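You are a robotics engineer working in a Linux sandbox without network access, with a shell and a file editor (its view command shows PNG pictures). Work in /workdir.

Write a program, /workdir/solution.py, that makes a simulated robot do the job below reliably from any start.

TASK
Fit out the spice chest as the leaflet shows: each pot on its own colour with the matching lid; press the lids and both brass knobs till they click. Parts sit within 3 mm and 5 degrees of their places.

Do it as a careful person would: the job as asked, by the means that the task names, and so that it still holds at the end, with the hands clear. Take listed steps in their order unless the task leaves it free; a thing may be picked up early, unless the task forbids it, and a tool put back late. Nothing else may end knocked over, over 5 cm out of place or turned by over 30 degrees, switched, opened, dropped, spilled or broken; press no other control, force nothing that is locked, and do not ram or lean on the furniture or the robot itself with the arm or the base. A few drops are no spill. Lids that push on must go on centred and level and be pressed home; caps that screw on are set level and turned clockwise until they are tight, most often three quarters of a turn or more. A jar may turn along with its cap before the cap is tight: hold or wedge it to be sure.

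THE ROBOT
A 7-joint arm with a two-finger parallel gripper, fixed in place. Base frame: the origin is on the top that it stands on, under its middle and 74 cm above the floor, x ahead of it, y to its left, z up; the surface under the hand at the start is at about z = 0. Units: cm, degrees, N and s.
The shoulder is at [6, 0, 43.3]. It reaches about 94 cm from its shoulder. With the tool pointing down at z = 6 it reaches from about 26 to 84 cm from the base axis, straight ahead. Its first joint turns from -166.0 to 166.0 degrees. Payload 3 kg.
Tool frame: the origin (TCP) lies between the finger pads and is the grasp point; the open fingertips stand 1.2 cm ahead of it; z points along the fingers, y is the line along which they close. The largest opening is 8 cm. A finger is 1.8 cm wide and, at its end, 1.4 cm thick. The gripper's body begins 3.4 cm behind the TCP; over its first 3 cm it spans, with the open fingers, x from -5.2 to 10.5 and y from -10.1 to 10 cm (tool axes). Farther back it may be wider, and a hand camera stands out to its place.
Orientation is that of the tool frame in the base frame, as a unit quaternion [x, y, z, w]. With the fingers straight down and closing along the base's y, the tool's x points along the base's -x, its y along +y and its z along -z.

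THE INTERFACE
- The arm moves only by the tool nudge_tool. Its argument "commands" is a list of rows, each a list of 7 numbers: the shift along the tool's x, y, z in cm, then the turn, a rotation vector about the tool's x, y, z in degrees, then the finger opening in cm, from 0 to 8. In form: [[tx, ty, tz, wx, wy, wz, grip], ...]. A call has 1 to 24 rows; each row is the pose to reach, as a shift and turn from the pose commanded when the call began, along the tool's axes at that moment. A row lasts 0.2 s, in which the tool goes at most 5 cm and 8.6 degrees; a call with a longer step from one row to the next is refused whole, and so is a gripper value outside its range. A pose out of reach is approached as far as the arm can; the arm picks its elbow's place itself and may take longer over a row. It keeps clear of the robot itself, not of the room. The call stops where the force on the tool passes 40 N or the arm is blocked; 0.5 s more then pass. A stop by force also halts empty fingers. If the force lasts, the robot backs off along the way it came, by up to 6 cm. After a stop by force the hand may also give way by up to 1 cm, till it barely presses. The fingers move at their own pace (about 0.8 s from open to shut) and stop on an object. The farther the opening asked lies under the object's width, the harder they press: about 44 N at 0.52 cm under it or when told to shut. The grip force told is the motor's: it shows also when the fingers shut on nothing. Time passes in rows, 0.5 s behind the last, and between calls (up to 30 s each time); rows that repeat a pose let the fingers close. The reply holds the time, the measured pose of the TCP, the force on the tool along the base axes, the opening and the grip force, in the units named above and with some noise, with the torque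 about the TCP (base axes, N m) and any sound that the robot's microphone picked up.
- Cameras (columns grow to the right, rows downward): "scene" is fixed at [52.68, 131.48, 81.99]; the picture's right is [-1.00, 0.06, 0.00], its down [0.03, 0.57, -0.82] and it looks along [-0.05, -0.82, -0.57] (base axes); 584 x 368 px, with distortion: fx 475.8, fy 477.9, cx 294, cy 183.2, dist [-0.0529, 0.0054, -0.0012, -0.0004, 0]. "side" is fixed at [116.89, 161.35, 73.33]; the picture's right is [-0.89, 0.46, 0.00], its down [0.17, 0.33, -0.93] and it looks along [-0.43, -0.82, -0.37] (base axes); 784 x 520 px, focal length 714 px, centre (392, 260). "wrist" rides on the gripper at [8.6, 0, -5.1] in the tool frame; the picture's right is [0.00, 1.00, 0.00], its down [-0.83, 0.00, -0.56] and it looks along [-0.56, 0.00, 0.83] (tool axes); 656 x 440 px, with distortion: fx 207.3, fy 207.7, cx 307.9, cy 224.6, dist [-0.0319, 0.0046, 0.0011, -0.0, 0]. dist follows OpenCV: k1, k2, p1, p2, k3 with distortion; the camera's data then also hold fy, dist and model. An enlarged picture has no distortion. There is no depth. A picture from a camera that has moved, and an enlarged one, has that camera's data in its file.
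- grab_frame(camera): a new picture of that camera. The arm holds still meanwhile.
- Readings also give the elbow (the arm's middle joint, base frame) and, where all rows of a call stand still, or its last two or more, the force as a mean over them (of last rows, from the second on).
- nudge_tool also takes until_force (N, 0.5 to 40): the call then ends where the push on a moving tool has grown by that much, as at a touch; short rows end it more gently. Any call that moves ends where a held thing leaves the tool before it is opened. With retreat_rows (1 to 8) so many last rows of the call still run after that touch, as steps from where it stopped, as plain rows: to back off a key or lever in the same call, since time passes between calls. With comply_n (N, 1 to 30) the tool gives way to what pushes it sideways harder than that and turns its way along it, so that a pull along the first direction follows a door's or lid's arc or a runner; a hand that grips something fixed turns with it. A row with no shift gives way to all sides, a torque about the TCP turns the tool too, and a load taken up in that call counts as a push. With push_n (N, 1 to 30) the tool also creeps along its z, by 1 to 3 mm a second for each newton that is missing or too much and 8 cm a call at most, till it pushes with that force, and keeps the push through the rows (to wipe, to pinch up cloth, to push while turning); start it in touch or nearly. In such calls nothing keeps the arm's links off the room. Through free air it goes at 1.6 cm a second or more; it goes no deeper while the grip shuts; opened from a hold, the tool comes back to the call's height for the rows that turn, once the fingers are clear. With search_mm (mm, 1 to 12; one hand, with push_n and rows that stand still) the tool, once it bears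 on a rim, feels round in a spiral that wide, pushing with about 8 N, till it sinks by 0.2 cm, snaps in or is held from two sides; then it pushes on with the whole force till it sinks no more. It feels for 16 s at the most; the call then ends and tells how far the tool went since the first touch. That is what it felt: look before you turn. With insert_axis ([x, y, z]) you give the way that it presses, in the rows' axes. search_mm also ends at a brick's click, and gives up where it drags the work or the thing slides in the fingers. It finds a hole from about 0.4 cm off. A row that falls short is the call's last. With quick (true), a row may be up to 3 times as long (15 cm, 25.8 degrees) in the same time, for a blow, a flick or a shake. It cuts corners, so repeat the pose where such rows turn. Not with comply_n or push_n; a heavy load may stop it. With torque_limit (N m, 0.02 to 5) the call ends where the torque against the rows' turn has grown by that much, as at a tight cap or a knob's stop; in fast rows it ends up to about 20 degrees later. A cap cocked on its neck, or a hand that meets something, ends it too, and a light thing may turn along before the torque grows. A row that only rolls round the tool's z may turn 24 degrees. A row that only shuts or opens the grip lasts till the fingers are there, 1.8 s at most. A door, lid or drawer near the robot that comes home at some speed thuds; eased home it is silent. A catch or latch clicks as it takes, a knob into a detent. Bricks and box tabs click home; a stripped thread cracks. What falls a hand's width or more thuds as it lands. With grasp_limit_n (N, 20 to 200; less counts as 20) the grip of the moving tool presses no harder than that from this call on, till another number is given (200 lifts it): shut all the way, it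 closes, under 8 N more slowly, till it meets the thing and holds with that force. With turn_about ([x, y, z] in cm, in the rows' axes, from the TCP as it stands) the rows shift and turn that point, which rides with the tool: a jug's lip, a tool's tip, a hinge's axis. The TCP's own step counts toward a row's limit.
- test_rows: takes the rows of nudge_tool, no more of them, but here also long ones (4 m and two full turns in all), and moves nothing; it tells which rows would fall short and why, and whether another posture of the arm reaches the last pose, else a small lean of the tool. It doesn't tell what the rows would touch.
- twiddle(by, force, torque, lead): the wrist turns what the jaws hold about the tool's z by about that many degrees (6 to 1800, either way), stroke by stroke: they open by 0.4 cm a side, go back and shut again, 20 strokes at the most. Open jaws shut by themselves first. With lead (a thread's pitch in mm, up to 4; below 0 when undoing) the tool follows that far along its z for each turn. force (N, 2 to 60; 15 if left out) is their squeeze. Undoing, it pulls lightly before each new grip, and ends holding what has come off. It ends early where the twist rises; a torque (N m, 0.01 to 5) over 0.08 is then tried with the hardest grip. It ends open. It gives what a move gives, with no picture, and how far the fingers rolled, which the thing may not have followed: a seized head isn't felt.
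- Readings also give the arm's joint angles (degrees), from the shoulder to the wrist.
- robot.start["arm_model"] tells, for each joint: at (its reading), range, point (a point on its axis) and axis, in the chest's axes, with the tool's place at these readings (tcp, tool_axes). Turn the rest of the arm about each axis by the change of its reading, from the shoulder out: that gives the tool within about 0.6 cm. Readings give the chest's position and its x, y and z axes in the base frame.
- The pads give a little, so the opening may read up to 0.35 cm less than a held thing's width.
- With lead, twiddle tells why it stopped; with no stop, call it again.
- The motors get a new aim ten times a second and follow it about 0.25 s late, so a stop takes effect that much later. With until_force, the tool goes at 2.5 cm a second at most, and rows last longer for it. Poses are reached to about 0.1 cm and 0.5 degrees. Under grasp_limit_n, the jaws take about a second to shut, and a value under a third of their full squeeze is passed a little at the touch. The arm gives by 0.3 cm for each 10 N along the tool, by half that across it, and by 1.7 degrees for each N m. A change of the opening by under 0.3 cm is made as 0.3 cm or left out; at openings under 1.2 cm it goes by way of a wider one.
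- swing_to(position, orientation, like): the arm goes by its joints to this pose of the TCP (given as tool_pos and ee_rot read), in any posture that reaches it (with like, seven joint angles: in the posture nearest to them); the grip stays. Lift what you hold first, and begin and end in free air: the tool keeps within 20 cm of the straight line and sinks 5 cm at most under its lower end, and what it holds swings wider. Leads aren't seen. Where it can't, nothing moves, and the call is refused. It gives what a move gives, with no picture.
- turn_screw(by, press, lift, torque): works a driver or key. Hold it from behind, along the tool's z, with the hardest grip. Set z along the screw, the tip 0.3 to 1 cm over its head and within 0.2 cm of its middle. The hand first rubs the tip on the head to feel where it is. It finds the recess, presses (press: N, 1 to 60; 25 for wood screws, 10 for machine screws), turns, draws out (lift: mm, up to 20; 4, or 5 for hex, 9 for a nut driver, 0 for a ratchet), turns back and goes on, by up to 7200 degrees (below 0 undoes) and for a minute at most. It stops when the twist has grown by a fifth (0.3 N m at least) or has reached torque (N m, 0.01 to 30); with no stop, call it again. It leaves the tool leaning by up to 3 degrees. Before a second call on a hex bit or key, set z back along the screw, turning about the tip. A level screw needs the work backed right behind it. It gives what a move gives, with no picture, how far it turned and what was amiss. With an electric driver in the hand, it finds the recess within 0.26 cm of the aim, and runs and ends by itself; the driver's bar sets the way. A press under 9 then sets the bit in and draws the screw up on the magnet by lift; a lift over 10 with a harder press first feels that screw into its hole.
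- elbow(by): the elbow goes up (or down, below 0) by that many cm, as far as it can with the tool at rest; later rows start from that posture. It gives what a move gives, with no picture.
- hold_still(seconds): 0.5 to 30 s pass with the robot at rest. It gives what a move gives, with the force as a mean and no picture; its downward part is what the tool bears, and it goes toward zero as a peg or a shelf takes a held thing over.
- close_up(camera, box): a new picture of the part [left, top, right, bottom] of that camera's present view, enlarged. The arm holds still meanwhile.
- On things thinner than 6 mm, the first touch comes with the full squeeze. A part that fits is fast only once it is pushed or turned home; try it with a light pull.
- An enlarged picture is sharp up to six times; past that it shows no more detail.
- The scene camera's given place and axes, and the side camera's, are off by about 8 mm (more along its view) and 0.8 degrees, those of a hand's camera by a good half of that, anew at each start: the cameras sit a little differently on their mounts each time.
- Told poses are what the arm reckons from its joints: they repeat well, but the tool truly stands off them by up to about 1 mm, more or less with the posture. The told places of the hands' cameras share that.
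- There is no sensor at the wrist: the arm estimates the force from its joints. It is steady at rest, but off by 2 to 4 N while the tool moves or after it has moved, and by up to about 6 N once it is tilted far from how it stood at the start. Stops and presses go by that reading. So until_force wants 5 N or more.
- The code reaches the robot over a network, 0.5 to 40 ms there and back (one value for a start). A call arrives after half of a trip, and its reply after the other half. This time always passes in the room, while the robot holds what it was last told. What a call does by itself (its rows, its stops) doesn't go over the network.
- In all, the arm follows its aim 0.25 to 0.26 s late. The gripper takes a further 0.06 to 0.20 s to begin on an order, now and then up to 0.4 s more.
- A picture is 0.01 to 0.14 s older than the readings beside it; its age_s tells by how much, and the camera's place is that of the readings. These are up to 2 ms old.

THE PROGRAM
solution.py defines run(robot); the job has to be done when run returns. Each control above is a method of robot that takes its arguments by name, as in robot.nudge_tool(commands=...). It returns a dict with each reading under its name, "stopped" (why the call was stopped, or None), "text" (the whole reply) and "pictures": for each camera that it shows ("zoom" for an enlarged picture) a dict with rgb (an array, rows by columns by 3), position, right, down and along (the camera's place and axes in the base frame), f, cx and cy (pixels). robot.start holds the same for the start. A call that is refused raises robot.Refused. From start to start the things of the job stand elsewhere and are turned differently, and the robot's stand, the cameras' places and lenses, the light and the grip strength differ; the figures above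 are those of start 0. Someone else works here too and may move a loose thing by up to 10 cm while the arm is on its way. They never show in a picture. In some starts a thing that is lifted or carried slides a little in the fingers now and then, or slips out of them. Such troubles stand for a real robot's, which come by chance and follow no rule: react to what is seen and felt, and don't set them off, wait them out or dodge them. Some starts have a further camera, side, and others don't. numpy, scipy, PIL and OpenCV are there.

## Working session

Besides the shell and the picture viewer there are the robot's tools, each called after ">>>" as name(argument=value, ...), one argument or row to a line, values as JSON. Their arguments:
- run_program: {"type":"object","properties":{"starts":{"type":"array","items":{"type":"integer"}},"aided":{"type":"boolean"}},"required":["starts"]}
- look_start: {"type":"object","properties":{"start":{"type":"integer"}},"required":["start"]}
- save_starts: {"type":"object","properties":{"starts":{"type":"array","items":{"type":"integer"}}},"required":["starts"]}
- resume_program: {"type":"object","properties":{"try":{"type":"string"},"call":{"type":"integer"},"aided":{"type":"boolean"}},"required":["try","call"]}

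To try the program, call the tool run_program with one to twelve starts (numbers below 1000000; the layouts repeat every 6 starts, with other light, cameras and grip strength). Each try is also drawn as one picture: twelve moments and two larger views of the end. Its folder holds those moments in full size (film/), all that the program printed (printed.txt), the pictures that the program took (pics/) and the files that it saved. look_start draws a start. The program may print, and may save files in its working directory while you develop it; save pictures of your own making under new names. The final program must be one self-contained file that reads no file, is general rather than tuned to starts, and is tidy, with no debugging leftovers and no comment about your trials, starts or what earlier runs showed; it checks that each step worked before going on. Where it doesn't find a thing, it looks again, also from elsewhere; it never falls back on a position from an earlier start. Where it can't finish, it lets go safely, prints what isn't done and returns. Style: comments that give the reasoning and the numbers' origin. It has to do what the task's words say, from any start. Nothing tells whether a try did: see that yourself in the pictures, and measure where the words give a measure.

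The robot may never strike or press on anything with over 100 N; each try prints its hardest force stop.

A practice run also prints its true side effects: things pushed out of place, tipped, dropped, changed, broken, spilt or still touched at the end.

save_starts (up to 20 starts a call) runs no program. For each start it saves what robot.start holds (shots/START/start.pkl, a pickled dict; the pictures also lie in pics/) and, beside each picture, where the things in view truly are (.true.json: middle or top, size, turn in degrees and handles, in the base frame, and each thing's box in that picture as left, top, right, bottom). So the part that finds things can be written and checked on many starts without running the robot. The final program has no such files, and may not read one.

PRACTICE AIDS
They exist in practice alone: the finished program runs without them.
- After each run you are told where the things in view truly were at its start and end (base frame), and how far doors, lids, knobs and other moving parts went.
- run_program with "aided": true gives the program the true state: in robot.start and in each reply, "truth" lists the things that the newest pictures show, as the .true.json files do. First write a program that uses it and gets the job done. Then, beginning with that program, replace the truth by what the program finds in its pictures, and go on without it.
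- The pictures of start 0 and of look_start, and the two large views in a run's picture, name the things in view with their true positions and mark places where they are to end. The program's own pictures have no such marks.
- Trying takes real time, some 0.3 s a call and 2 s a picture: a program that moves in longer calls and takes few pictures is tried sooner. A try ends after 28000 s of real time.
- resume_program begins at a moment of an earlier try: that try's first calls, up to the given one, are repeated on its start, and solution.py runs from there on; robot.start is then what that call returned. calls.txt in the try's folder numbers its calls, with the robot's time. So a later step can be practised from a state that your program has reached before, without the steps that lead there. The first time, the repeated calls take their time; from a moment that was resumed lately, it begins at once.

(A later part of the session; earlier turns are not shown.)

>>> run_program(
  starts=[6,1,14,9,4,5],
  aided=true,
)

```text
start 6: the program ran to its end; ended at 41 s after 46 calls; force stops 0; side effects: none; picture: runs/004_start6/film.png
truly, at the start (base frame, cm): teak chest base middle [50.6, 21.3, 3.0], turned -138.0 degrees; long divider middle [49.4, -14.1, 2.1], turned -144.0 degrees; short divider middle [44.7, -7.6, 2.1], turned -144.0 degrees; short divider middle [47.0, -10.8, 2.1], turned -144.0 degrees; brown spice pot middle [83.3, 31.0, 2.5], turned -164.0 degrees; red spice pot middle [76.9, 23.7, 2.5], turned -171.0 degrees; yellow spice pot middle [59.3, 40.9, 2.5], turned -132.0 degrees; green spice pot middle [68.7, 30.7, 2.5], turned -132.0 degrees; black spice pot middle [67.2, 43.1, 2.5], turned -133.0 degrees; chest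 cover middle [63.6, 7.5, 3.9], turned -134.0 degrees; white spice pot middle [57.6, 54.1, 2.5], turned -165.0 degrees; red pot lid middle [21.1, 0.2, 1.1], turned -111.0 degrees; brown pot lid middle [29.5, 23.9, 1.1], turned -163.0 degrees; white pot lid middle [30.0, -2.4, 1.1], turned -136.0 degrees; green pot lid middle [26.7, 6.8, 1.1], turned -140.0 degrees; black pot lid middle [37.3, 5.7, 1.1], turned -169.0 degrees
truly, at the end (base frame, cm): teak chest base middle [50.6, 21.3, 3.0], turned -138.0 degrees; long divider middle [49.4, -14.1, 2.1], turned -144.0 degrees; short divider middle [44.7, -7.6, 2.1], turned -144.0 degrees; short divider middle [47.0, -10.8, 2.1], turned -144.0 degrees; brown spice pot middle [83.3, 31.0, 2.5], turned -164.0 degrees; red spice pot middle [76.9, 23.7, 2.5], turned -171.0 degrees; yellow spice pot middle [59.3, 40.9, 2.5], turned -132.0 degrees; green spice pot middle [68.7, 30.7, 2.5], turned -132.0 degrees; black spice pot middle [67.2, 43.1, 2.5], turned -133.0 degrees; chest cover middle [63.6, 7.5, 3.9], turned -134.0 degrees; white spice pot middle [57.6, 54.1, 2.5], turned -165.0 degrees; red pot lid middle [21.1, 0.2, 1.1], turned -111.0 degrees; brown pot lid middle [29.5, 23.9, 1.1], turned -163.0 degrees; white pot lid middle [30.0, -2.4, 1.1], turned -136.0 degrees; green pot lid middle [26.7, 6.8, 1.1], turned -140.0 degrees; black pot lid middle [37.3, 5.7, 1.1], turned -169.0 degrees
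] [-0.3, 0.3, -1.1]
[0, 0, -0.5, 0, 0, 0] [-0.04 -0.03  0.52] [ 0.16 -0.2   0.  ] [0.8, 0.2, -2.3]
.
.
.
.
.
.
.
.
.
.
.
.
.
.
.
.
.
.
.
.
.
.
.
.
.
.
.
.
.
.
.
.
.
.
.
.
.
.
.
.
.
.
.
.
.
.
.
.
.
.
.
.
.
.
.
.
.
.
.
.
.
.
.
.
.
.
.
.
.
.
.
.
.
.
.
.
.
.
.
.
.
.
.
.
.
.
.
.
.
.
.
.
.
.
.
.
.
.
.
.
.
.
.
.
.
.
.
.
.
.
.
.
.
.
.
.
.
.
.
.
.
.
.
.
.
.
.
.
.
.
.
.
.
.
.
.
.
.
.
.
.
.
.
.
.
.
.
.
.
.
.
.
.
.
.
.
.
.
.
.
.
.
.
.
.
.
.
.
.
.
.
.
.
.
.
.
.
.
.
.
.
.
.
.
.
.
.
.
.
.
.
.
.
.
.
.
.
.
.
.
.
.
.
.
.
.
.
.
.
.
.
.
.
.
.
.
.
.
.
.
.
.
.
.
.
.
.
.
.
.
.
.
.
.
.
.
.
.
.
.
.
.
.
.
.
.
.
.
.
.
.
.
.
.
.
.
.
.
.
.
.
.
.
.
.
.
.
.
.
.
.
.
.
.
.
.
.
.
.
.
.
.
.
.
.
.
.
.
.
.
.
.
.
.
.
.
.
.
.
.
.
.
.
.
.
.
.
.
.
.
.
.
.
.
.
.
.
.
.
.
.
.
.
.
.
.
.
.
.
.
.
.
.
.
.
.
.
.
.
.
.
.
.
.
.
.
.
.
.
.
.
.
.
.
.
.
.
.
.
.
.
.
.
.
.
.
.
.
.
.
.
.
.
.
.
.
.
.
.
.
.
.
.
.
.
.
.
.
.
.
.
.
.
.
.
.
.
.
.
.
.
.
.
.
.
.
.
.
.
.
.
.
.
.
.
.
.
.
.
.
.
.
.
.
.
.
.
.
.
.
.
.
.
.
.
.
.
.
.
.
.
.
.
.
.
.
.
.
.
.
.
.
.
.
.
.
.
.
.
.
.
.
.
.
.
.
.
.
.
.
.
.
.
.
.
.
.
.
.
.
.
.
.
.
.
.
.
.
.
.
.
.
.
.
.
.
.
.
.
.
.
.
.
.
.
.
.
.
.
.
.
.
.
.
.
.
.
.
.
.
.
.
.
.
.
.
.
.
.
.
.
.
.
.
.
.
.
.
.
.
.
.
.
.
.
.
.
.
.
.
.
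.
.
.
.
.
.
.
.
.
.
.
.
.
.
.
.
.
.
.
.
.
.
.
.
.
.
.
.
.
.
.
.
.
.
.
.
.
.
.
.
.
.
.
.
.
.
.
.
.
.
.
.
.
.
.
.
.
.
.
.
.
.
.
.
.
.
.
.
.
.
.
.
.
.
.
.
.
.
.
.
.
.
.
.
.
.
.
.
.
.
.
.
.
.
.
.
.
.
.
.
.
.
.
.
.
.
.
.
.
.
.
.
.
.
.
.
.
.
.
.
.
.
.
.
.
.
.
.
.
.
.
.
.
.
.
.
.
.
.
.
.
.
.
.
.
.
.
.
.
.
.
.
.
.
.
.
.
.
.
.
.
.
.
.
.
.
.
.
.
.
.
.
.
.
.
.
.
.
.
.
.
.
.
.
.
.
.
.
.
.
.
.
.
.
.
.
.
.
.
.
.
.
.
.
.
.
.
.
.
.
.
.
.
.
.
.
.
.
.
.
.
.
.
.
.
.
.
.
.
.
.
.
.
.
.
.
.
.
.
.
.
.
.
.
.
.
.
.
.
.
.
.
.
.
.
.
.
.
.
.
.
.
.
.
.
.
.
.
.
.
.
.
.
.
.
.
.
.
.
.
.
.
.
.
.
.
.
.
.
.
.
.
.
.
.
.
.
.
.
.
.
.
.
.
.
.
.
.
.
.
.
.
.
.
.
.
.
.
.
.
.
.
.
.
.
.
.
.
.
.
.
.
.
.
.
.
.
.
.
.
.
.
.
.
.
.
.
.
.
.
.
.
.
.
.
.
.
.
.
.
.
.
.
.
.
.
.
.
.
.
.
.
.
.
.
.
.
.
.
.
.
.
.
.
.
.
.
.
.
.
.
.
.
.
.
.
.
.
.
.
.
.
.
.
.
.
.
.
.
.
.
.
.
.
.
.
.
.
.
.
.
.
.
.
.
.
.
.
.
.
.
.
.
.
.
.
.
.
.
.
.
.
.
.
.
.
.
.
.
.
.
.
.
.
.
.
.
.
.
.
.
.
.
.
.
.
.
.
.
.
.
.
.
.
.
.
.
.
.
.
.
.
.
.
.
.
.
.
.
.
.
.
.
.
.
.
.
.
.
.
.
.
.
.
.
.
.
.
.
.
.
.
.
.
.
.
.
.
.
.
.
.
.
.
.
.
.
.
.
.
.
.
.
.
.
.
.
.
.
.
.
.
.
.
.
.
.
.
.
.
.
.
.
.
.
.
.
.
.
.
.
.
.
.
.
.
.
.
.
.
.
.
.
.
.
.
.
.
.
.
.
.
.
.
.
.
.
.
.
.
.
.
.
.
.
.
.
.
.
.
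.
.
.
.
.
.
.
.
.
.
.
.
.
.
.
.
.
.
.
.
.
.
.
.
.
.
.
.
.
.
.
.
.
.
.
.
.
.
.
.
.
.
.
.
.
.
.
.
.

start 1: the program ran to its end; ended at 40 s after 46 calls; force stops 0; side effects: none; picture: runs/004_start1/film.png
truly, at the start (base frame, cm): teak chest base middle [40.4, -20.5, 3.0], turned -179.0 degrees; long divider middle [21.1, -41.3, 2.1], turned -178.0 degrees; short divider middle [20.7, -33.3, 2.1], turned -178.0 degrees; short divider middle [20.9, -37.3, 2.1], turned -178.0 degrees; brown spice pot middle [78.9, -31.6, 2.5], turned -164.0 degrees; red spice pot middle [69.9, -31.3, 2.5], turned -166.0 degrees; yellow spice pot middle [56.0, -3.0, 2.5], turned -161.0 degrees; green spice pot middle [60.8, -16.1, 2.5], turned 178.0 degrees; black spice pot middle [68.7, -9.9, 2.5], turned -179.0 degrees; chest cover middle [50.7, -38.2, 3.9], turned 180.0 degrees; white spice pot middle [79.6, -15.2, 2.5], turned 153.0 degrees; red pot lid middle [17.1, -6.3, 1.1], turned -171.0 degrees; brown pot lid middle [28.5, -5.9, 1.1], turned 174.0 degrees; white pot lid middle [10.6, -27.4, 1.1], turned -167.0 degrees; green pot lid middle [17.7, -14.6, 1.1], turned -143.0 degrees; black pot lid middle [20.8, -23.9, 1.1], turned -174.0 degrees
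truly, at the end (base frame, cm): teak chest base middle [40.4, -20.5, 3.0], turned -179.0 degrees; long divider middle [21.1, -41.3, 2.1], turned -178.0 degrees; short divider middle [20.7, -33.3, 2.1], turned -178.0 degrees; short divider middle [20.9, -37.3, 2.1], turned -178.0 degrees; brown spice pot middle [78.9, -31.6, 2.5], turned -164.0 degrees; red spice pot middle [69.9, -31.3, 2.5], turned -166.0 degrees; yellow spice pot middle [56.0, -3.0, 2.5], turned -161.0 degrees; green spice pot middle [60.8, -16.1, 2.5], turned 178.0 degrees; black spice pot middle [68.7, -9.9, 2.5], turned -179.0 degrees; chest cover middle [50.7, -38.2, 3.9], turned 180.0 degrees; white spice pot middle [79.6, -15.2, 2.5], turned 153.0 degrees; red pot lid middle [17.1, -6.3, 1.1], turned -171.0 degrees; brown pot lid middle [28.5, -5.9, 1.1], turned 174.0 degrees; white pot lid middle [10.6, -27.4, 1.1], turned -167.0 degrees; green pot lid middle [17.7, -14.6, 1.1], turned -143.0 degrees; black pot lid middle [20.8, -23.9, 1.1], turned -174.0 degrees
 ] [1.4, -0.5, -1.4]
[0, 0, -0.5, 0, 0, 0] [0.05 0.05 0.52] [ 0.08 -0.14 -0.  ] [-0.4, -1.0, -2.1]
.
.
.
.
.
.
.
.
.
.
.
.
.
.
.
.
.
.
.
.
.
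.
.
.
.
.
.
.
.
.
.
.
.
.
.
.
.
.
.
.
.
.
.
.
.
.
.
.
.
.
.
.
.
.
.
.
.
.
.
.
.
.
.
.
.
.
.
.
.
.
.
.
.
.
.
.
.
.
.
.
.
.
.
.
.
.
.
.
.
.
.
.
.
.
.
.
.
.
.
.
.
.
.
.
.
.
.
.
.
.
.
.
.
.
.
.
.
.
.
.
.
.
.
.
.
.
.
.
.
.
.
.
.
.
.
.
.
.
.
.
.
.
.
.
.
.
.
.
.
.
.
.
.
.
.
.
.
.
.
.
.
.
.
.
.
.
.
.
.
.
.
.
.
.
.
.
.
.
.
.
.
.
.
.
.
.
.
.
.
.
.
.
.
.
.
.
.
.
.
.
.
.
.
.
.
.
.
.
.
.
.
.
.
.
.
.
.
.
.
.
.
.
.
.
.
.
.
.
.
.
.
.
.
.
.
.
.
.
.
.
.
.
.
.
.
.
.
.
.
.
.
.
.
.
.
.
.
.
.
.
.
.
.
.
.
.
.
.
.
.
.
.
.
.
.
.
.
.
.
.
.
.
.
.
.
.
.
.
.
.
.
.
.
.
.
.
.
.
.
.
.
.
.
.
.
.
.
.
.
.
.
.
.
.
.
.
.
.
.
.
.
.
.
.
.
.
.
.
.
.
.
.
.
.
.
.
.
.
.
.
.
.
.
.
.
.
.
.
.
.
.
.
.
.
.
.
.
.
.
.
.
.
.
.
.
.
.
.
.
.
.
.
.
.
.
.
.
.
.
.
.
.
.
.
.
.
.
.
.
.
.
.
.
.
.
.
.
.
.
.
.
.
.
.
.
.
.
.
.
.
.
.
.
.
.
.
.
.
.
.
.
.
.
.
.
.
.
.
.
.
.
.
.
.
.
.
.
.
.
.
.
.
.
.
.
.
.
.
.
.
.
.
.
.
.
.
.
.
.
.
.
.
.
.
.
.
.
.
.
.
.
.
.
.
.
.
.
.
.
.
.
.
.
.
.
.
.
.
.
.
.
.
.
.
.
.
.
.
.
.
.
.
.
.
.
.
.
.
.
.
.
.
.
.
.
.
.
.
.
.
.
.
.
.
.
.
.
.
.
.
.
.
.
.
.
.
.
.
.
.
.
.
.
.
.
.
.
.
.
.
.
.
.
.
.
.
.
.
.
.
.
.
.
.
.
.
.
.
.
.
.
.
.
.
.
.
.
.
.
.
.
.
.
.
.
.
.
.
.
.
.
.
.
.
.
.
.
.
.
.
.
.
.
.
.
.
.
.
.
.
.
.
.
.
.
.
.
.
.
.
.
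.
.
.
.
.
.
.
.
.
.
.
.
.
.
.
.
.
.
.
.
.
.
.
.
.
.
.
.
.
.
.
.
.
.
.
.
.
.
.
.
.
.
.
.
.
.
.
.
.
.
.
.
.
.
.
.
.
.
.
.
.
.
.
.
.
.
.
.
.
.
.
.
.
.
.
.
.
.
.
.
.
.
.
.
.
.
.
.
.
.
.
.
.
.
.
.
.
.
.
.
.
.
.
.
.
.
.
.
.
.
.
.
.
.
.
.
.
.
.
.
.
.
.
.
.
.
.
.
.
.
.
.
.
.
.
.
.
.
.
.
.
.
.
.
.
.
.
.
.
.
.
.
.
.
.
.
.
.
.
.
.
.
.
.
.
.
.
.
.
.
.
.
.
.
.
.
.
.
.
.
.
.
.
.
.
.
.
.
.
.
.
.
.
.
.
.
.
.
.
.
.
.
.
.
.
.
.
.
.
.
.
.
.
.
.
.
.
.
.
.
.
.
.
.
.
.
.
.
.
.
.
.
.
.
.
.
.
.
.
.
.
.
.
.
.
.
.
.
.
.
.
.
.
.
.
.
.
.
.
.
.
.
.
.
.
.
.
.
.
.
.
.
.
.
.
.
.
.
.
.
.
.
.
.
.
.
.
.
.
.
.
.
.
.
.
.
.
.
.
.
.
.
.
.
.
.
.
.
.
.
.
.
.
.
.
.
.
.
.
.
.
.
.
.
.
.
.
.
.
.
.
.
.
.
.
.
.
.
.
.
.
.
.
.
.
.
.
.
.
.
.
.
.
.
.
.
.
.
.
.
.
.
.
.
.
.
.
.
.
.
.
.
.
.
.
.
.
.
.
.
.
.
.
.
.
.
.
.
.
.
.
.
.
.
.
.
.
.
.
.
.
.
.
.
.
.
.
.
.
.
.
.
.
.
.
.
.
.
.
.
.
.
.
.
.
.
.
.
.
.
.
.
.
.
.
.
.
.
.
.
.
.
.
.
.
.
.
.
.
.
.
.
.
.
.
.
.
.
.
.
.
.
.
.
.
.
.
.
.
.
.
.
.
.
.
.
.
.
.
.
.
.
.
.
.
.
.
.
.
.
.
.
.
.
.
.
.
.
.
.
.
.
.
.
.
.
.
.
.
.
.
.
.
.
.
.
.
.
.
.
.
.
.
.
.
.
.
.
.
.
.
.
.
.
.
.
.
.
.
.
.
.
.
.
.
.
.
.
.
.
.
.
.
.
.
.
.
.
.
.
.
.
.
.
.
.
.
.
.
.
.
.
.
.
.
.
.
.
.

start 14: the program ran to its end; ended at 39 s after 46 calls; force stops 0; side effects: none; picture: runs/004_start14/film.png
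truly, at the start (base frame, cm): teak chest base middle [49.7, 20.6, 3.0], turned -141.0 degrees; long divider middle [42.4, -12.4, 2.1], turned -148.0 degrees; short divider middle [38.2, -5.6, 2.1], turned -148.0 degrees; short divider middle [40.3, -9.0, 2.1], turned -148.0 degrees; brown spice pot middle [79.6, 41.7, 2.5], turned -165.0 degrees; red spice pot middle [76.7, 25.5, 2.5], turned -120.0 degrees; yellow spice pot middle [60.1, 39.8, 2.5], turned -133.0 degrees; green spice pot middle [64.1, 33.3, 2.5], turned -148.0 degrees; black spice pot middle [53.0, 47.9, 2.5], turned -105.0 degrees; chest cover middle [64.9, 7.9, 3.9], turned -137.0 degrees; white spice pot middle [61.2, 54.8, 2.5], turned -130.0 degrees; red pot lid middle [19.4, 0.3, 1.1], turned -148.0 degrees; brown pot lid middle [31.9, 26.0, 1.1], turned -164.0 degrees; white pot lid middle [33.4, -0.2, 1.1], turned -124.0 degrees; green pot lid middle [20.1, 11.2, 1.1], turned -170.0 degrees; black pot lid middle [36.9, 6.3, 1.1], turned -131.0 degrees
truly, at the end (base frame, cm): teak chest base middle [49.7, 20.6, 3.0], turned -141.0 degrees; long divider middle [42.4, -12.4, 2.1], turned -148.0 degrees; short divider middle [38.2, -5.6, 2.1], turned -148.0 degrees; short divider middle [40.3, -9.0, 2.1], turned -148.0 degrees; brown spice pot middle [79.6, 41.7, 2.5], turned -165.0 degrees; red spice pot middle [76.7, 25.5, 2.5], turned -120.0 degrees; yellow spice pot middle [60.1, 39.8, 2.5], turned -133.0 degrees; green spice pot middle [64.1, 33.3, 2.5], turned -148.0 degrees; black spice pot middle [53.0, 47.9, 2.5], turned -105.0 degrees; chest cover middle [64.9, 7.9, 3.9], turned -137.0 degrees; white spice pot middle [61.2, 54.8, 2.5], turned -130.0 degrees; red pot lid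 middle [19.4, 0.3, 1.1], turned -148.0 degrees; brown pot lid middle [31.9, 26.0, 1.1], turned -164.0 degrees; white pot lid middle [33.4, -0.2, 1.1], turned -124.0 degrees; green pot lid middle [20.1, 11.2, 1.1], turned -170.0 degrees; black pot lid middle [36.9, 6.3, 1.1], turned -131.0 degrees
  ] [0.5, -1.8, -2.0]
[0, 0, -0.5, 0, 0, 0] [0.02 0.1  0.46] [ 0.16 -0.2  -0.11] [0.7, -1.6, -2.7]
.
.
.
.
.
.
.
.
.
.
.
.
.
.
.
.
.
.
.
.
.
.
.
.
.
.
.
.
.
.
.
.
.
.
.
.
.
.
.
.
.
.
.
.
.
.
.
.
.
.
.
.
.
.
.
.
.
.
.
.
.
.
.
.
.
.
.
.
.
.
.
.
.
.
.
.
.
.
.
.
.
.
.
.
.
.
.
.
.
.
.
.
.
.
.
.
.
.
.
.
.
.
.
.
.
.
.
.
.
.
.
.
.
.
.
.
.
.
.
.
.
.
.
.
.
.
.
.
.
.
.
.
.
.
.
.
.
.
.
.
.
.
.
.
.
.
.
.
.
.
.
.
.
.
.
.
.
.
.
.
.
.
.
.
.
.
.
.
.
.
.
.
.
.
.
.
.
.
.
.
.
.
.
.
.
.
.
.
.
.
.
.
.
.
.
.
.
.
.
.
.
.
.
.
.
.
.
.
.
.
.
.
.
.
.
.
.
.
.
.
.
.
.
.
.
.
.
.
.
.
.
.
.
.
.
.
.
.
.
.
.
.
.
.
.
.
.
.
.
.
.
.
.
.
.
.
.
.
.
.
.
.
.
.
.
.
.
.
.
.
.
.
.
.
.
.
.
.
.
.
.
.
.
.
.
.
.
.
.
.
.
.
.
.
.
.
.
.
.
.
.
.
.
.
.
.
.
.
.
.
.
.
.
.
.
.
.
.
.
.
.
.
.
.
.
.
.
.
.
.
.
.
.
.
.
.
.
.
.
.
.
.
.
.
.
.
.
.
.
.
.
.
.
.
.
.
.
.
.
.
.
.
.
.
.
.
.
.
.
.
.
.
.
.
.
.
.
.
.
.
.
.
.
.
.
.
.
.
.
.
.
.
.
.
.
.
.
.
.
.
.
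.
.
.
.
.
.
.
.
.
.
.
.
.
.
.
.
.
.
.
.
.
.
.
.
.
.
.
.
.
.
.
.
.
.
.
.
.
.
.
.
.
.
.
.
.
.
.
.
.
.
.
.
.
.
.
.
.
.
.
.
.
.
.
.
.
.
.
.
.
.
.
.
.
.
.
.
.
.
.
.
.
.
.
.
.
.
.
.
.
.
.
.
.
.
.
.
.
.
.
.
.
.
.
.
.
.
.
.
.
.
.
.
.
.
.
.
.
.
.
.
.
.
.
.
.
.
.
.
.
.
.
.
.
.
.
.
.
.
.
.
.
.
.
.
.
.
.
.
.
.
.
.
.
.
.
.
.
.
.
.
.
.
.
.
.
.
.
.
.
.
.
.
.
.
.
.
.
.
.
.
.
.
.
.
.
.
.
.
.
.
.
.
.
.
.
.
.
.
.
.
.
.
.
.
.
.
.
.
.
.
.
.
.
.
.
.
.
.
.
.
.
.
.
.
.
.
.
.
.
.
.
.
.
.
.
.
.
.
.
.
.
.
.
.
.
.
.
.
.
.
.
.
.
.
.
.
.
.
.
.
.
.
.
.
.
.
.
.
.
.
.
.
.
.
.
.
.
.
.
.
.
.
.
.
.
.
.
.
.
.
.
.
.
.
.
.
.
.
.
.
.
.
.
.
.
.
.
.
.
.
.
.
.
.
.
.
.
.
.
.
.
.
.
.
.
.
.
.
.
.
.
.
.
.
.
.
.
.
.
.
.
.
.
.
.
.
.
.
.
.
.
.
.
.
.
.
.
.
.
.
.
.
.
.
.
.
.
.
.
.
.
.
.
.
.
.
.
.
.
.
.
.
.
.
.
.
.
.
.
.
.
.
.
.
.
.
.
.
.
.
.
.
.
.
.
.
.
.
.
.
.
.
.
.
.
.
.
.
.
.
.
.
.
.
.
.
.
.
.
.
.
.
.
.
.
.
.
.
.
.
.
.
.
.
.
.
.
.
.
.
.
.
.
.
.
.
.
.
.
.
.
.
.
.
.
.
.
.
.
.
.
.
.
.
.
.
.
.
.
.
.
.
.
.
.
.
.
.
.
.
.
.
.
.
.
.
.
.
.
.
.
.
.
.
.
.
.
.
.
.
.
.
.
.
.
.
.
.
.
.
.
.
.
.
.
.
.
.
.
.
.
.
.
.
.
.
.
.
.
.
.
.
.
.
.
.
.
.
.
.
.
.
.
.
.
.
.
.
.
.
.
.
.
.
.
.
.
.
.
.
.
.
.
.
.
.
.
.
.
.
.
.
.
.
.
.
.
.
.
.
.
.
.
.
.
.
.
.
.
.
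.
.
.
.
.
.
.
.
.
.
.
.
.
.
.
.
.
.
.
.
.
.
.
.
.
.
.
.
.
.
.
.
.
.
.
.
.
.
.
.
.
.
.
.
.
.
.
.
.
.
.
.
.
.
.
.
.
.
.
.
.
.
.
.
.
.
.
.
.
.
.
.
.
.
.
.
.
.
.
.
.
.
.
.
.
.
.
.
.
.
.
.
.
.
.
.
.
.
.
.
.
.
.
.
.
.
.
.
.
.
.
.
.
.
.
.
.
.
.
.
.
.
.
.
.
.
.
.
.
.
.
.
.
.
.
.
.
.
.
.
.
.
.
.
.
.
.
.
.
.
.
.
.
.
.
.
.
.
.
.
.
.
.
.
.
.
.
.
.
.
.
.
.
.
.
.
.
.
.
.
.
.
.
.
.
.
.
.
.
.
.
.
.
.
.
.
.
.
.

start 9: the program ran to its end; ended at 40 s after 46 calls; force stops 0; side effects: none; picture: runs/004_start9/film.png
truly, at the start (base frame, cm): teak chest base middle [48.1, 20.8, 3.0], turned -139.0 degrees; long divider middle [41.9, -13.7, 2.1], turned -136.0 degrees; short divider middle [36.3, -7.9, 2.1], turned -136.0 degrees; short divider middle [39.1, -10.8, 2.1], turned -136.0 degrees; brown spice pot middle [82.6, 31.8, 2.5], turned -140.0 degrees; red spice pot middle [70.9, 38.0, 2.5], turned -140.0 degrees; yellow spice pot middle [47.2, 38.0, 2.5], turned -134.0 degrees; green spice pot middle [61.4, 37.5, 2.5], turned -125.0 degrees; black spice pot middle [56.8, 49.2, 2.5], turned -113.0 degrees; chest cover middle [65.3, 7.7, 3.9], turned -133.0 degrees; white spice pot middle [72.2, 54.4, 2.5], turned -159.0 degrees; red pot lid middle [20.4, -1.9, 1.1], turned -111.0 degrees; brown pot lid middle [30.8, 11.2, 1.1], turned -125.0 degrees; white pot lid middle [33.6, 0.0, 1.1], turned -136.0 degrees; green pot lid middle [27.2, 21.6, 1.1], turned -156.0 degrees; black pot lid middle [38.7, 4.4, 1.1], turned -135.0 degrees
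truly, at the end (base frame, cm): teak chest base middle [48.1, 20.8, 3.0], turned -139.0 degrees; long divider middle [41.9, -13.7, 2.1], turned -136.0 degrees; short divider middle [36.3, -7.9, 2.1], turned -136.0 degrees; short divider middle [39.1, -10.8, 2.1], turned -136.0 degrees; brown spice pot middle [82.6, 31.8, 2.5], turned -140.0 degrees; red spice pot middle [70.9, 38.0, 2.5], turned -140.0 degrees; yellow spice pot middle [47.2, 38.0, 2.5], turned -134.0 degrees; green spice pot middle [61.4, 37.5, 2.5], turned -125.0 degrees; black spice pot middle [56.8, 49.2, 2.5], turned -113.0 degrees; chest cover middle [65.3, 7.7, 3.9], turned -133.0 degrees; white spice pot middle [72.2, 54.4, 2.5], turned -159.0 degrees; red pot lid middle [20.4, -1.9, 1.1], turned -111.0 degrees; brown pot lid middle [30.8, 11.2, 1.1], turned -125.0 degrees; white pot lid middle [33.6, 0.0, 1.1], turned -136.0 degrees; green pot lid middle [27.2, 21.6, 1.1], turned -156.0 degrees; black pot lid middle [38.7, 4.4, 1.1], turned -135.0 degrees
[-1.4, -0.7, -0.9]
[0, 0, -0.5, 0, 0, 0] [-0.03  0.02  0.5 ] [ 0.16 -0.2  -0.  ] [-1.0, 0.4, -0.7]
.
.
.
.
.
.
.
.
.
.
.
.
.
.
.
.
.
.
.
.
.
.
.
.
.
.
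.
.
.
.
.
.
.
.
.
.
.
.
.
.
.
.
.
.
.
.
.
.
.
.
.
.
.
.
.
.
.
.
.
.
.
.
.
.
.
.
.
.
.
.
.
.
.
.
.
.
.
.
.
.
.
.
.
.
.
.
.
.
.
.
.
.
.
.
.
.
.
.
.
.
.
.
.
.
.
.
.
.
.
.
.
.
.
.
.
.
.
.
.
.
.
.
.
.
.
.
.
.
.
.
.
.
.
.
.
.
.
.
.
.
.
.
.
.
.
.
.
.
.
.
.
.
.
.
.
.
.
.
.
.
.
.
.
.
.
.
.
.
.
.
.
.
.
.
.
.
.
.
.
.
.
.
.
.
.
.
.
.
.
.
.
.
.
.
.
.
.
.
.
.
.
.
.
.
.
.
.
.
.
.
.
.
.
.
.
.
.
.
.
.
.
.
.
.
.
.
.
.
.
.
.
.
.
.
.
.
.
.
.
.
.
.
.
.
.
.
.
.
.
.
.
.
.
.
.
.
.
.
.
.
.
.
.
.
.
.
.
.
.
.
.
.
.
.
.
.
.
.
.
.
.
.
.
.
.
.
.
.
.
.
.
.
.
.
.
.
.
.
.
.
.
.
.
.
.
.
.
.
.
.
.
.
.
.
.
.
.
.
.
.
.
.
.
.
.
.
.
.
.
.
.
.
.
.
.
.
.
.
.
.
.
.
.
.
.
.
.
.
.
.
.
.
.
.
.
.
.
.
.
.
.
.
.
.
.
.
.
.
.
.
.
.
.
.
.
.
.
.
.
.
.
.
.
.
.
.
.
.
.
.
.
.
.
.
.
.
.
.
.
.
.
.
.
.
.
.
.
.
.
.
.
.
.
.
.
.
.
.
.
.
.
.
.
.
.
.
.
.
.
.
.
.
.
.
.
.
.
.
.
.
.
.
.
.
.
.
.
.
.
.
.
.
.
.
.
.
.
.
.
.
.
.
.
.
.
.
.
.
.
.
.
.
.
.
.
.
.
.
.
.
.
.
.
.
.
.
.
.
.
.
.
.
.
.
.
.
.
.
.
.
.
.
.
.
.
.
.
.
.
.
.
.
.
.
.
.
.
.
.
.
.
.
.
.
.
.
.
.
.
.
.
.
.
.
.
.
.
.
.
.
.
.
.
.
.
.
.
.
.
.
.
.
.
.
.
.
.
.
.
.
.
.
.
.
.
.
.
.
.
.
.
.
.
.
.
.
.
.
.
.
.
.
.
.
.
.
.
.
.
.
.
.
.
.
.
.
.
.
.
.
.
.
.
.
.
.
.
.
.
.
.
.
.
.
.
.
.
.
.
.
.
.
.
.
.
.
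.
.
.
.
.
.
.
.
.
.
.
.
.
.
.
.
.
.
.
.
.
.
.
.
.
.
.
.
.
.
.
.
.
.
.
.
.
.
.
.
.
.
.
.
.
.
.
.
.
.
.
.
.
.
.
.
.
.
.
.
.
.
.
.
.
.
.
.
.
.
.
.
.
.
.
.
.
.
.
.
.
.
.
.
.
.
.
.
.
.
.
.
.
.
.
.
.
.
.
.
.
.
.
.
.
.
.
.
.
.
.
.
.
.
.
.
.
.
.
.
.
.
.
.
.
.
.
.
.
.
.
.
.
.
.
.
.
.
.
.
.
.
.
.
.
.
.
.
.
.
.
.
.
.
.
.
.
.
.
.
.
.
.
.
.
.
.
.
.
.
.
.
.
.
.
.
.
.
.
.
.
.
.
.
.
.
.
.
.
.
.
.
.
.
.
.
.
.
.
.
.
.
.
.
.
.
.
.
.
.
.
.
.
.
.
.
.
.
.
.
.
.
.
.
.
.
.
.
.
.
.
.
.
.
.
.
.
.
.
.
.
.
.
.
.
.
.
.
.
.
.
.
.
.
.
.
.
.
.
.
.
.
.
.
.
.
.
.
.
.
.
.
.
.
.
.
.
.
.
.
.
.
.
.
.
.
.
.
.
.
.
.
.
.
.
.
.
.
.
.
.
.
.
.
.
.
.
.
.
.
.
.
.
.
.
.
.
.
.
.
.
.
.
.
.
.
.
.
.
.
.
.
.
.
.
.
.
.
.
.
.
.
.
.
.
.
.
.
.
.
.
.
.
.
.
.
.
.
.
.
.
.
.
.
.
.
.
.
.
.
.
.
.
.
.
.
.
.
.
.
.
.
.
.
.
.
.
.
.
.
.
.
.
.
.
.
.
.
.
.
.
.
.
.
.
.
.
.
.
.
.
.
.
.
.
.
.
.
.
.
.
.
.
.
.
.
.
.
.
.
.
.
.
.
.
.
.
.
.
.
.
.
.
.
.
.
.
.
.
.
.
.
.
.
.
.
.
.
.
.
.
.
.
.
.
.
.
.
.
.
.
.
.
.
.
.
.
.
.
.
.
.
.
.
.
.
.
.
.
.
.
.
.
.
.
.
.
.
.
.
.
.
.
.
.
.
.
.
.
.
.
.
.
.
.
.
.
.
.
.
.
.
.
.
.
.
.
.
.
.
.
.
.
.
.
.
.
.
.
.
.
.
.
.
.
.
.
.
.
.
.
.
.
.
.
.
.
.
.
.
.
.
.
.
.
.
.
.
.
.
.
.
.
.

start 4: the program ran to its end; ended at 40 s after 46 calls; force stops 0; side effects: none; picture: runs/004_start4/film.png
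truly, at the start (base frame, cm): teak chest base middle [48.8, 20.3, 3.0], turned -135.0 degrees; long divider middle [42.1, -13.3, 2.1], turned -145.0 degrees; short divider middle [37.5, -6.7, 2.1], turned -145.0 degrees; short divider middle [39.8, -10.0, 2.1], turned -145.0 degrees; brown spice pot middle [77.8, 45.1, 2.5], turned -119.0 degrees; red spice pot middle [73.4, 36.3, 2.5], turned -104.0 degrees; yellow spice pot middle [53.1, 41.7, 2.5], turned -144.0 degrees; green spice pot middle [59.4, 38.0, 2.5], turned -135.0 degrees; black spice pot middle [67.0, 41.4, 2.5], turned -138.0 degrees; chest cover middle [63.3, 10.5, 3.9], turned -139.0 degrees; white spice pot middle [64.1, 50.7, 2.5], turned -133.0 degrees; red pot lid middle [18.6, 14.1, 1.1], turned -167.0 degrees; brown pot lid middle [35.6, 26.8, 1.1], turned -168.0 degrees; white pot lid middle [32.6, 0.2, 1.1], turned -130.0 degrees; green pot lid middle [24.9, 3.2, 1.1], turned -113.0 degrees; black pot lid middle [39.3, 4.2, 1.1], turned -132.0 degrees
truly, at the end (base frame, cm): teak chest base middle [48.8, 20.3, 3.0], turned -135.0 degrees; long divider middle [42.1, -13.3, 2.1], turned -145.0 degrees; short divider middle [37.5, -6.7, 2.1], turned -145.0 degrees; short divider middle [39.8, -10.0, 2.1], turned -145.0 degrees; brown spice pot middle [77.8, 45.1, 2.5], turned -119.0 degrees; red spice pot middle [73.4, 36.3, 2.5], turned -104.0 degrees; yellow spice pot middle [53.1, 41.7, 2.5], turned -144.0 degrees; green spice pot middle [59.4, 38.0, 2.5], turned -135.0 degrees; black spice pot middle [67.0, 41.4, 2.5], turned -138.0 degrees; chest cover middle [63.3, 10.5, 3.9], turned -139.0 degrees; white spice pot middle [64.1, 50.7, 2.5], turned -133.0 degrees; red pot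 lid middle [18.6, 14.1, 1.1], turned -167.0 degrees; brown pot lid middle [35.6, 26.8, 1.1], turned -168.0 degrees; white pot lid middle [32.6, 0.2, 1.1], turned -130.0 degrees; green pot lid middle [24.9, 3.2, 1.1], turned -113.0 degrees; black pot lid middle [39.3, 4.2, 1.1], turned -132.0 degrees
0.  ] [1.4, 0.5, -1.6]
[0, 0, -0.5, 0, 0, 0] [0.05 0.06 0.45] [ 0.03 -0.11  0.  ] [2.2, 0.5, -1.0]
.
.
.
.
.
.
.
.
.
.
.
.
.
.
.
.
.
.
.
.
.
.
.
.
.
.
.
.
.
.
.
.
.
.
.
.
.
.
.
.
.
.
.
.
.
.
.
.
.
.
.
.
.
.
.
.
.
.
.
.
.
.
.
.
.
.
.
.
.
.
.
.
.
.
.
.
.
.
.
.
.
.
.
.
.
.
.
.
.
.
.
.
.
.
.
.
.
.
.
.
.
.
.
.
.
.
.
.
.
.
.
.
.
.
.
.
.
.
.
.
.
.
.
.
.
.
.
.
.
.
.
.
.
.
.
.
.
.
.
.
.
.
.
.
.
.
.
.
.
.
.
.
.
.
.
.
.
.
.
.
.
.
.
.
.
.
.
.
.
.
.
.
.
.
.
.
.
.
.
.
.
.
.
.
.
.
.
.
.
.
.
.
.
.
.
.
.
.
.
.
.
.
.
.
.
.
.
.
.
.
.
.
.
.
.
.
.
.
.
.
.
.
.
.
.
.
.
.
.
.
.
.
.
.
.
.
.
.
.
.
.
.
.
.
.
.
.
.
.
.
.
.
.
.
.
.
.
.
.
.
.
.
.
.
.
.
.
.
.
.
.
.
.
.
.
.
.
.
.
.
.
.
.
.
.
.
.
.
.
.
.
.
.
.
.
.
.
.
.
.
.
.
.
.
.
.
.
.
.
.
.
.
.
.
.
.
.
.
.
.
.
.
.
.
.
.
.
.
.
.
.
.
.
.
.
.
.
.
.
.
.
.
.
.
.
.
.
.
.
.
.
.
.
.
.
.
.
.
.
.
.
.
.
.
.
.
.
.
.
.
.
.
.
.
.
.
.
.
.
.
.
.
.
.
.
.
.
.
.
.
.
.
.
.
.
.
.
.
.
.
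.
.
.
.
.
.
.
.
.
.
.
.
.
.
.
.
.
.
.
.
.
.
.
.
.
.
.
.
.
.
.
.
.
.
.
.
.
.
.
.
.
.
.
.
.
.
.
.
.
.
.
.
.
.
.
.
.
.
.
.
.
.
.
.
.
.
.
.
.
.
.
.
.
.
.
.
.
.
.
.
.
.
.
.
.
.
.
.
.
.
.
.
.
.
.
.
.
.
.
.
.
.
.
.
.
.
.
.
.
.
.
.
.
.
.
.
.
.
.
.
.
.
.
.
.
.
.
.
.
.
.
.
.
.
.
.
.
.
.
.
.
.
.
.
.
.
.
.
.
.
.
.
.
.
.
.
.
.
.
.
.
.
.
.
.
.
.
.
.
.
.
.
.
.
.
.
.
.
.
.
.
.
.
.
.
.
.
.
.
.
.
.
.
.
.
.
.
.
.
.
.
.
.
.
.
.
.
.
.
.
.
.
.
.
.
.
.
.
.
.
.
.
.
.
.
.
.
.
.
.
.
.
.
.
.
.
.
.
.
.
.
.
.
.
.
.
.
.
.
.
.
.
.
.
.
.
.
.
.
.
.
.
.
.
.
.
.
.
.
.
.
.
.
.
.
.
.
.
.
.
.
.
.
.
.
.
.
.
.
.
.
.
.
.
.
.
.
.
.
.
.
.
.
.
.
.
.
.
.
.
.
.
.
.
.
.
.
.
.
.
.
.
.
.
.
.
.
.
.
.
.
.
.
.
.
.
.
.
.
.
.
.
.
.
.
.
.
.
.
.
.
.
.
.
.
.
.
.
.
.
.
.
.
.
.
.
.
.
.
.
.
.
.
.
.
.
.
.
.
.
.
.
.
.
.
.
.
.
.
.
.
.
.
.
.
.
.
.
.
.
.
.
.
.
.
.
.
.
.
.
.
.
.
.
.
.
.
.
.
.
.
.
.
.
.
.
.
.
.
.
.
.
.
.
.
.
.
.
.
.
.
.
.
.
.
.
.
.
.
.
.
.
.
.
.
.
.
.
.
.
.
.
.
.
.
.
.
.
.
.
.
.
.
.
.
.
.
.
.
.
.
.
.
.
.
.
.
.
.
.
.
.
.
.
.
.
.
.
.
.
.
.
.
.
.
.
.
.
.
.
.
.
.
.
.
.
.
.
.
.
.
.
.
.
.
.
.
.
.
.
.
.
.
.
.
.
.
.
.
.
.
.
.
.
.
.
.
.
.
.
.
.
.
.
.
.
.
.
.
.
.
.
.
.
.
.
.
.
.
.
.
.
.
.
.
.
.
.
.
.
.
.
.
.
.
.
.
.
.
.
.
.
.
.
.
.
.
.
.
.
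.
.
.
.
.
.
.
.
.
.
.
.
.
.
.
.
.
.
.
.
.
.
.
.
.
.
.
.
.
.
.
.
.
.
.
.
.
.
.
.
.
.
.
.
.
.
.
.
.
.
.
.
.
.
.
.
.
.
.
.
.
.
.
.
.
.
.
.
.
.
.
.
.
.
.
.
.
.
.
.
.
.
.
.
.
.
.
.
.
.
.
.
.
.
.
.
.
.
.
.
.
.
.
.
.
.
.
.
.
.
.
.
.
.
.
.
.
.
.
.
.
.
.
.
.
.
.
.
.
.
.
.
.
.
.
.
.
.
.
.
.
.
.
.
.
.
.
.
.
.
.
.
.
.
.
.
.
.
.
.
.
.
.
.
.
.
.
.
.
.
.
.
.
.
.
.
.
.
.
.
.
.
.
.
.
.
.
.
.
.
.
.
.
.
.
.
.
.
.
.

start 5: the program ran to its end; ended at 40 s after 46 calls; force stops 0; side effects: none; picture: runs/004_start5/film.png
truly, at the start (base frame, cm): teak chest base middle [50.2, -18.6, 3.0], turned 172.0 degrees; long divider middle [21.8, -40.3, 2.1], turned -176.0 degrees; short divider middle [21.2, -32.4, 2.1], turned -176.0 degrees; short divider middle [21.5, -36.3, 2.1], turned -176.0 degrees; brown spice pot middle [82.3, -26.1, 2.5], turned 176.0 degrees; red spice pot middle [76.1, -35.4, 2.5], turned -160.0 degrees; yellow spice pot middle [69.5, -8.9, 2.5], turned -171.0 degrees; green spice pot middle [72.5, -24.1, 2.5], turned 179.0 degrees; black spice pot middle [78.5, -11.7, 2.5], turned -160.0 degrees; chest cover middle [54.4, -38.8, 3.9], turned 171.0 degrees; white spice pot middle [86.9, -5.5, 2.5], turned -176.0 degrees; red pot lid middle [23.1, -7.7, 1.1], turned -169.0 degrees; brown pot lid middle [38.4, -3.2, 1.1], turned -143.0 degrees; white pot lid middle [22.6, -25.3, 1.1], turned -164.0 degrees; green pot lid middle [22.9, -15.9, 1.1], turned 164.0 degrees; black pot lid middle [29.8, -22.9, 1.1], turned 180.0 degrees
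truly, at the end (base frame, cm): teak chest base middle [50.2, -18.6, 3.0], turned 172.0 degrees; long divider middle [21.8, -40.3, 2.1], turned -176.0 degrees; short divider middle [21.2, -32.4, 2.1], turned -176.0 degrees; short divider middle [21.5, -36.3, 2.1], turned -176.0 degrees; brown spice pot middle [82.3, -26.1, 2.5], turned 176.0 degrees; red spice pot middle [76.1, -35.4, 2.5], turned -160.0 degrees; yellow spice pot middle [69.5, -8.9, 2.5], turned -171.0 degrees; green spice pot middle [72.5, -24.1, 2.5], turned 179.0 degrees; black spice pot middle [78.5, -11.7, 2.5], turned -160.0 degrees; chest cover middle [54.4, -38.8, 3.9], turned 171.0 degrees; white spice pot middle [86.9, -5.5, 2.5], turned -176.0 degrees; red pot lid middle [23.1, -7.7, 1.1], turned -169.0 degrees; brown pot lid middle [38.4, -3.2, 1.1], turned -143.0 degrees; white pot lid middle [22.6, -25.3, 1.1], turned -164.0 degrees; green pot lid middle [22.9, -15.9, 1.1], turned 164.0 degrees; black pot lid middle [29.8, -22.9, 1.1], turned 180.0 degrees
] [-1.2, 0.9, 0.3]
[0, 0, -0.5, 0, 0, 0] [ 0.07 -0.03  0.45] [-0.   -0.    0.56] [-0.4, 0.1, -0.7]
.
.
.
.
.
.
.
.
.
.
.
.
.
.
.
.
.
.
.
.
.
.
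.
.
.
.
.
.
.
.
.
.
.
.
.
.
.
.
.
.
.
.
.
.
.
.
.
.
.
.
.
.
.
.
.
.
.
.
.
.
.
.
.
.
.
.
.
.
.
.
.
.
.
.
.
.
.
.
.
.
.
.
.
.
.
.
.
.
.
.
.
.
.
.
.
.
.
.
.
.
.
.
.
.
.
.
.
.
.
.
.
.
.
.
.
.
.
.
.
.
.
.
.
.
.
.
.
.
.
.
.
.
.
.
.
.
.
.
.
.
.
.
.
.
.
.
.
.
.
.
.
.
.
.
.
.
.
.
.
.
.
.
.
.
.
.
.
.
.
.
.
.
.
.
.
.
.
.
.
.
.
.
.
.
.
.
.
.
.
.
.
.
.
.
.
.
.
.
.
.
.
.
.
.
.
.
.
.
.
.
.
.
.
.
.
.
.
.
.
.
.
.
.
.
.
.
.
.
.
.
.
.
.
.
.
.
.
.
.
.
.
.
.
.
.
.
.
.
.
.
.
.
.
.
.
.
.
.
.
.
.
.
.
.
.
.
.
.
.
.
.
.
.
.
.
.
.
.
.
.
.
.
.
.
.
.
.
.
.
.
.
.
.
.
.
.
.
.
.
.
.
.
.
.
.
.
.
.
.
.
.
.
.
.
.
.
.
.
.
.
.
.
.
.
.
.
.
.
.
.
.
.
.
.
.
.
.
.
.
.
.
.
.
.
.
.
.
.
.
.
.
.
.
.
.
.
.
.
.
.
.
.
.
.
.
.
.
.
.
.
.
.
.
.
.
.
.
.
.
.
.
.
.
.
.
.
.
.
.
.
.
.
.
.
.
.
.
.
.
.
.
.
.
.
.
.
.
.
.
.
.
.
.
.
.
.
.
.
.
.
.
.
.
.
.
.
.
.
.
.
.
.
.
.
.
.
.
.
.
.
.
.
.
.
.
.
.
.
.
.
.
.
.
.
.
.
.
.
.
.
.
.
.
.
.
.
.
.
.
.
.
.
.
.
.
.
.
.
.
.
.
.
.
.
.
.
.
.
.
.
.
.
.
.
.
.
.
.
.
.
.
.
.
.
.
.
.
.
.
.
.
.
.
.
.
.
.
.
.
.
.
.
.
.
.
.
.
.
.
.
.
.
.
.
.
.
.
.
.
.
.
.
.
.
.
.
.
.
.
.
.
.
.
.
.
.
.
.
.
.
.
.
.
.
.
.
.
.
.
.
.
.
.
.
.
.
.
.
.
.
.
.
.
.
.
.
.
.
.
.
.
.
.
.
.
.
.
.
.
.
.
.
.
.
.
.
.
.
.
.
.
.
.
.
.
.
.
.
.
.
.
.
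.
.
.
.
.
.
.
.
.
.
.
.
.
.
.
.
.
.
.
.
.
.
.
.
.
.
.
.
.
.
.
.
.
.
.
.
.
.
.
.
.
.
.
.
.
.
.
.
.
.
.
.
.
.
.
.
.
.
.
.
.
.
.
.
.
.
.
.
.
.
.
.
.
.
.
.
.
.
.
.
.
.
.
.
.
.
.
.
.
.
.
.
.
.
.
.
.
.
.
.
.
.
.
.
.
.
.
.
.
.
.
.
.
.
.
.
.
.
.
.
.
.
.
.
.
.
.
.
.
.
.
.
.
.
.
.
.
.
.
.
.
.
.
.
.
.
.
.
.
.
.
.
.
.
.
.
.
.
.
.
.
.
.
.
.
.
.
.
.
.
.
.
.
.
.
.
.
.
.
.
.
.
.
.
.
.
.
.
.
.
.
.
.
.
.
.
.
.
.
.
.
.
.
.
.
.
.
.
.
.
.
.
.
.
.
.
.
.
.
.
.
.
.
.
.
.
.
.
.
.
.
.
.
.
.
.
.
.
.
.
.
.
.
.
.
.
.
.
.
.
.
.
.
.
.
.
.
.
.
.
.
.
.
.
.
.
.
.
.
.
.
.
.
.
.
.
.
.
.
.
.
.
.
.
.
.
.
.
.
.
.
.
.
.
.
.
.
.
.
.
.
.
.
.
.
.
.
.
.
.
.
.
.
.
.
.
.
.
.
.
.
.
.
.
.
.
.
.
.
.
.
.
.
.
.
.
.
.
.
.
.
.
.
.
.
.
.
.
.
.
.
.
.
.
.
.
.
.
.
.
.
.
.
.
.
.
.
.
.
.
.
.
.
.
.
.
.
.
.
.
.
.
.
.
.
.
.
.
.
.
.
.
.
.
.
.
.
.
.
.
.
.
.
.
.
.
.
.
.
.
.
.
.
.
.
.
.
.
.
.
.
.
.
.
.
.
.
.
.
.
.
.
.
.
.
.
.
.
.
.
.
.
.
.
.
.
.
.
.
.
.
.
.
.
.
.
.
.
.
.
.
.
.
.
.
.
.
.
.
.
.
.
.
.
.
.
.
.
.
.
.
.
.
.
.
.
.
.
.
.
.
.
.
.
.
.
.
.
.
.
.
.
.
.
.
.
.
.
.
.
.
.
.
.
.
.
.
.
.
.
.
.
.
.
.
.
.
.
.
.
.
.
.
.
.
.
.
.
.
.
.
.
.
.
.
.
.
.
.
.
.
.
.
.
.
.
.
.
.
.
.
.
.
.
.
.
.
.
.
.
.
.
.
.
.
.
.
.
```

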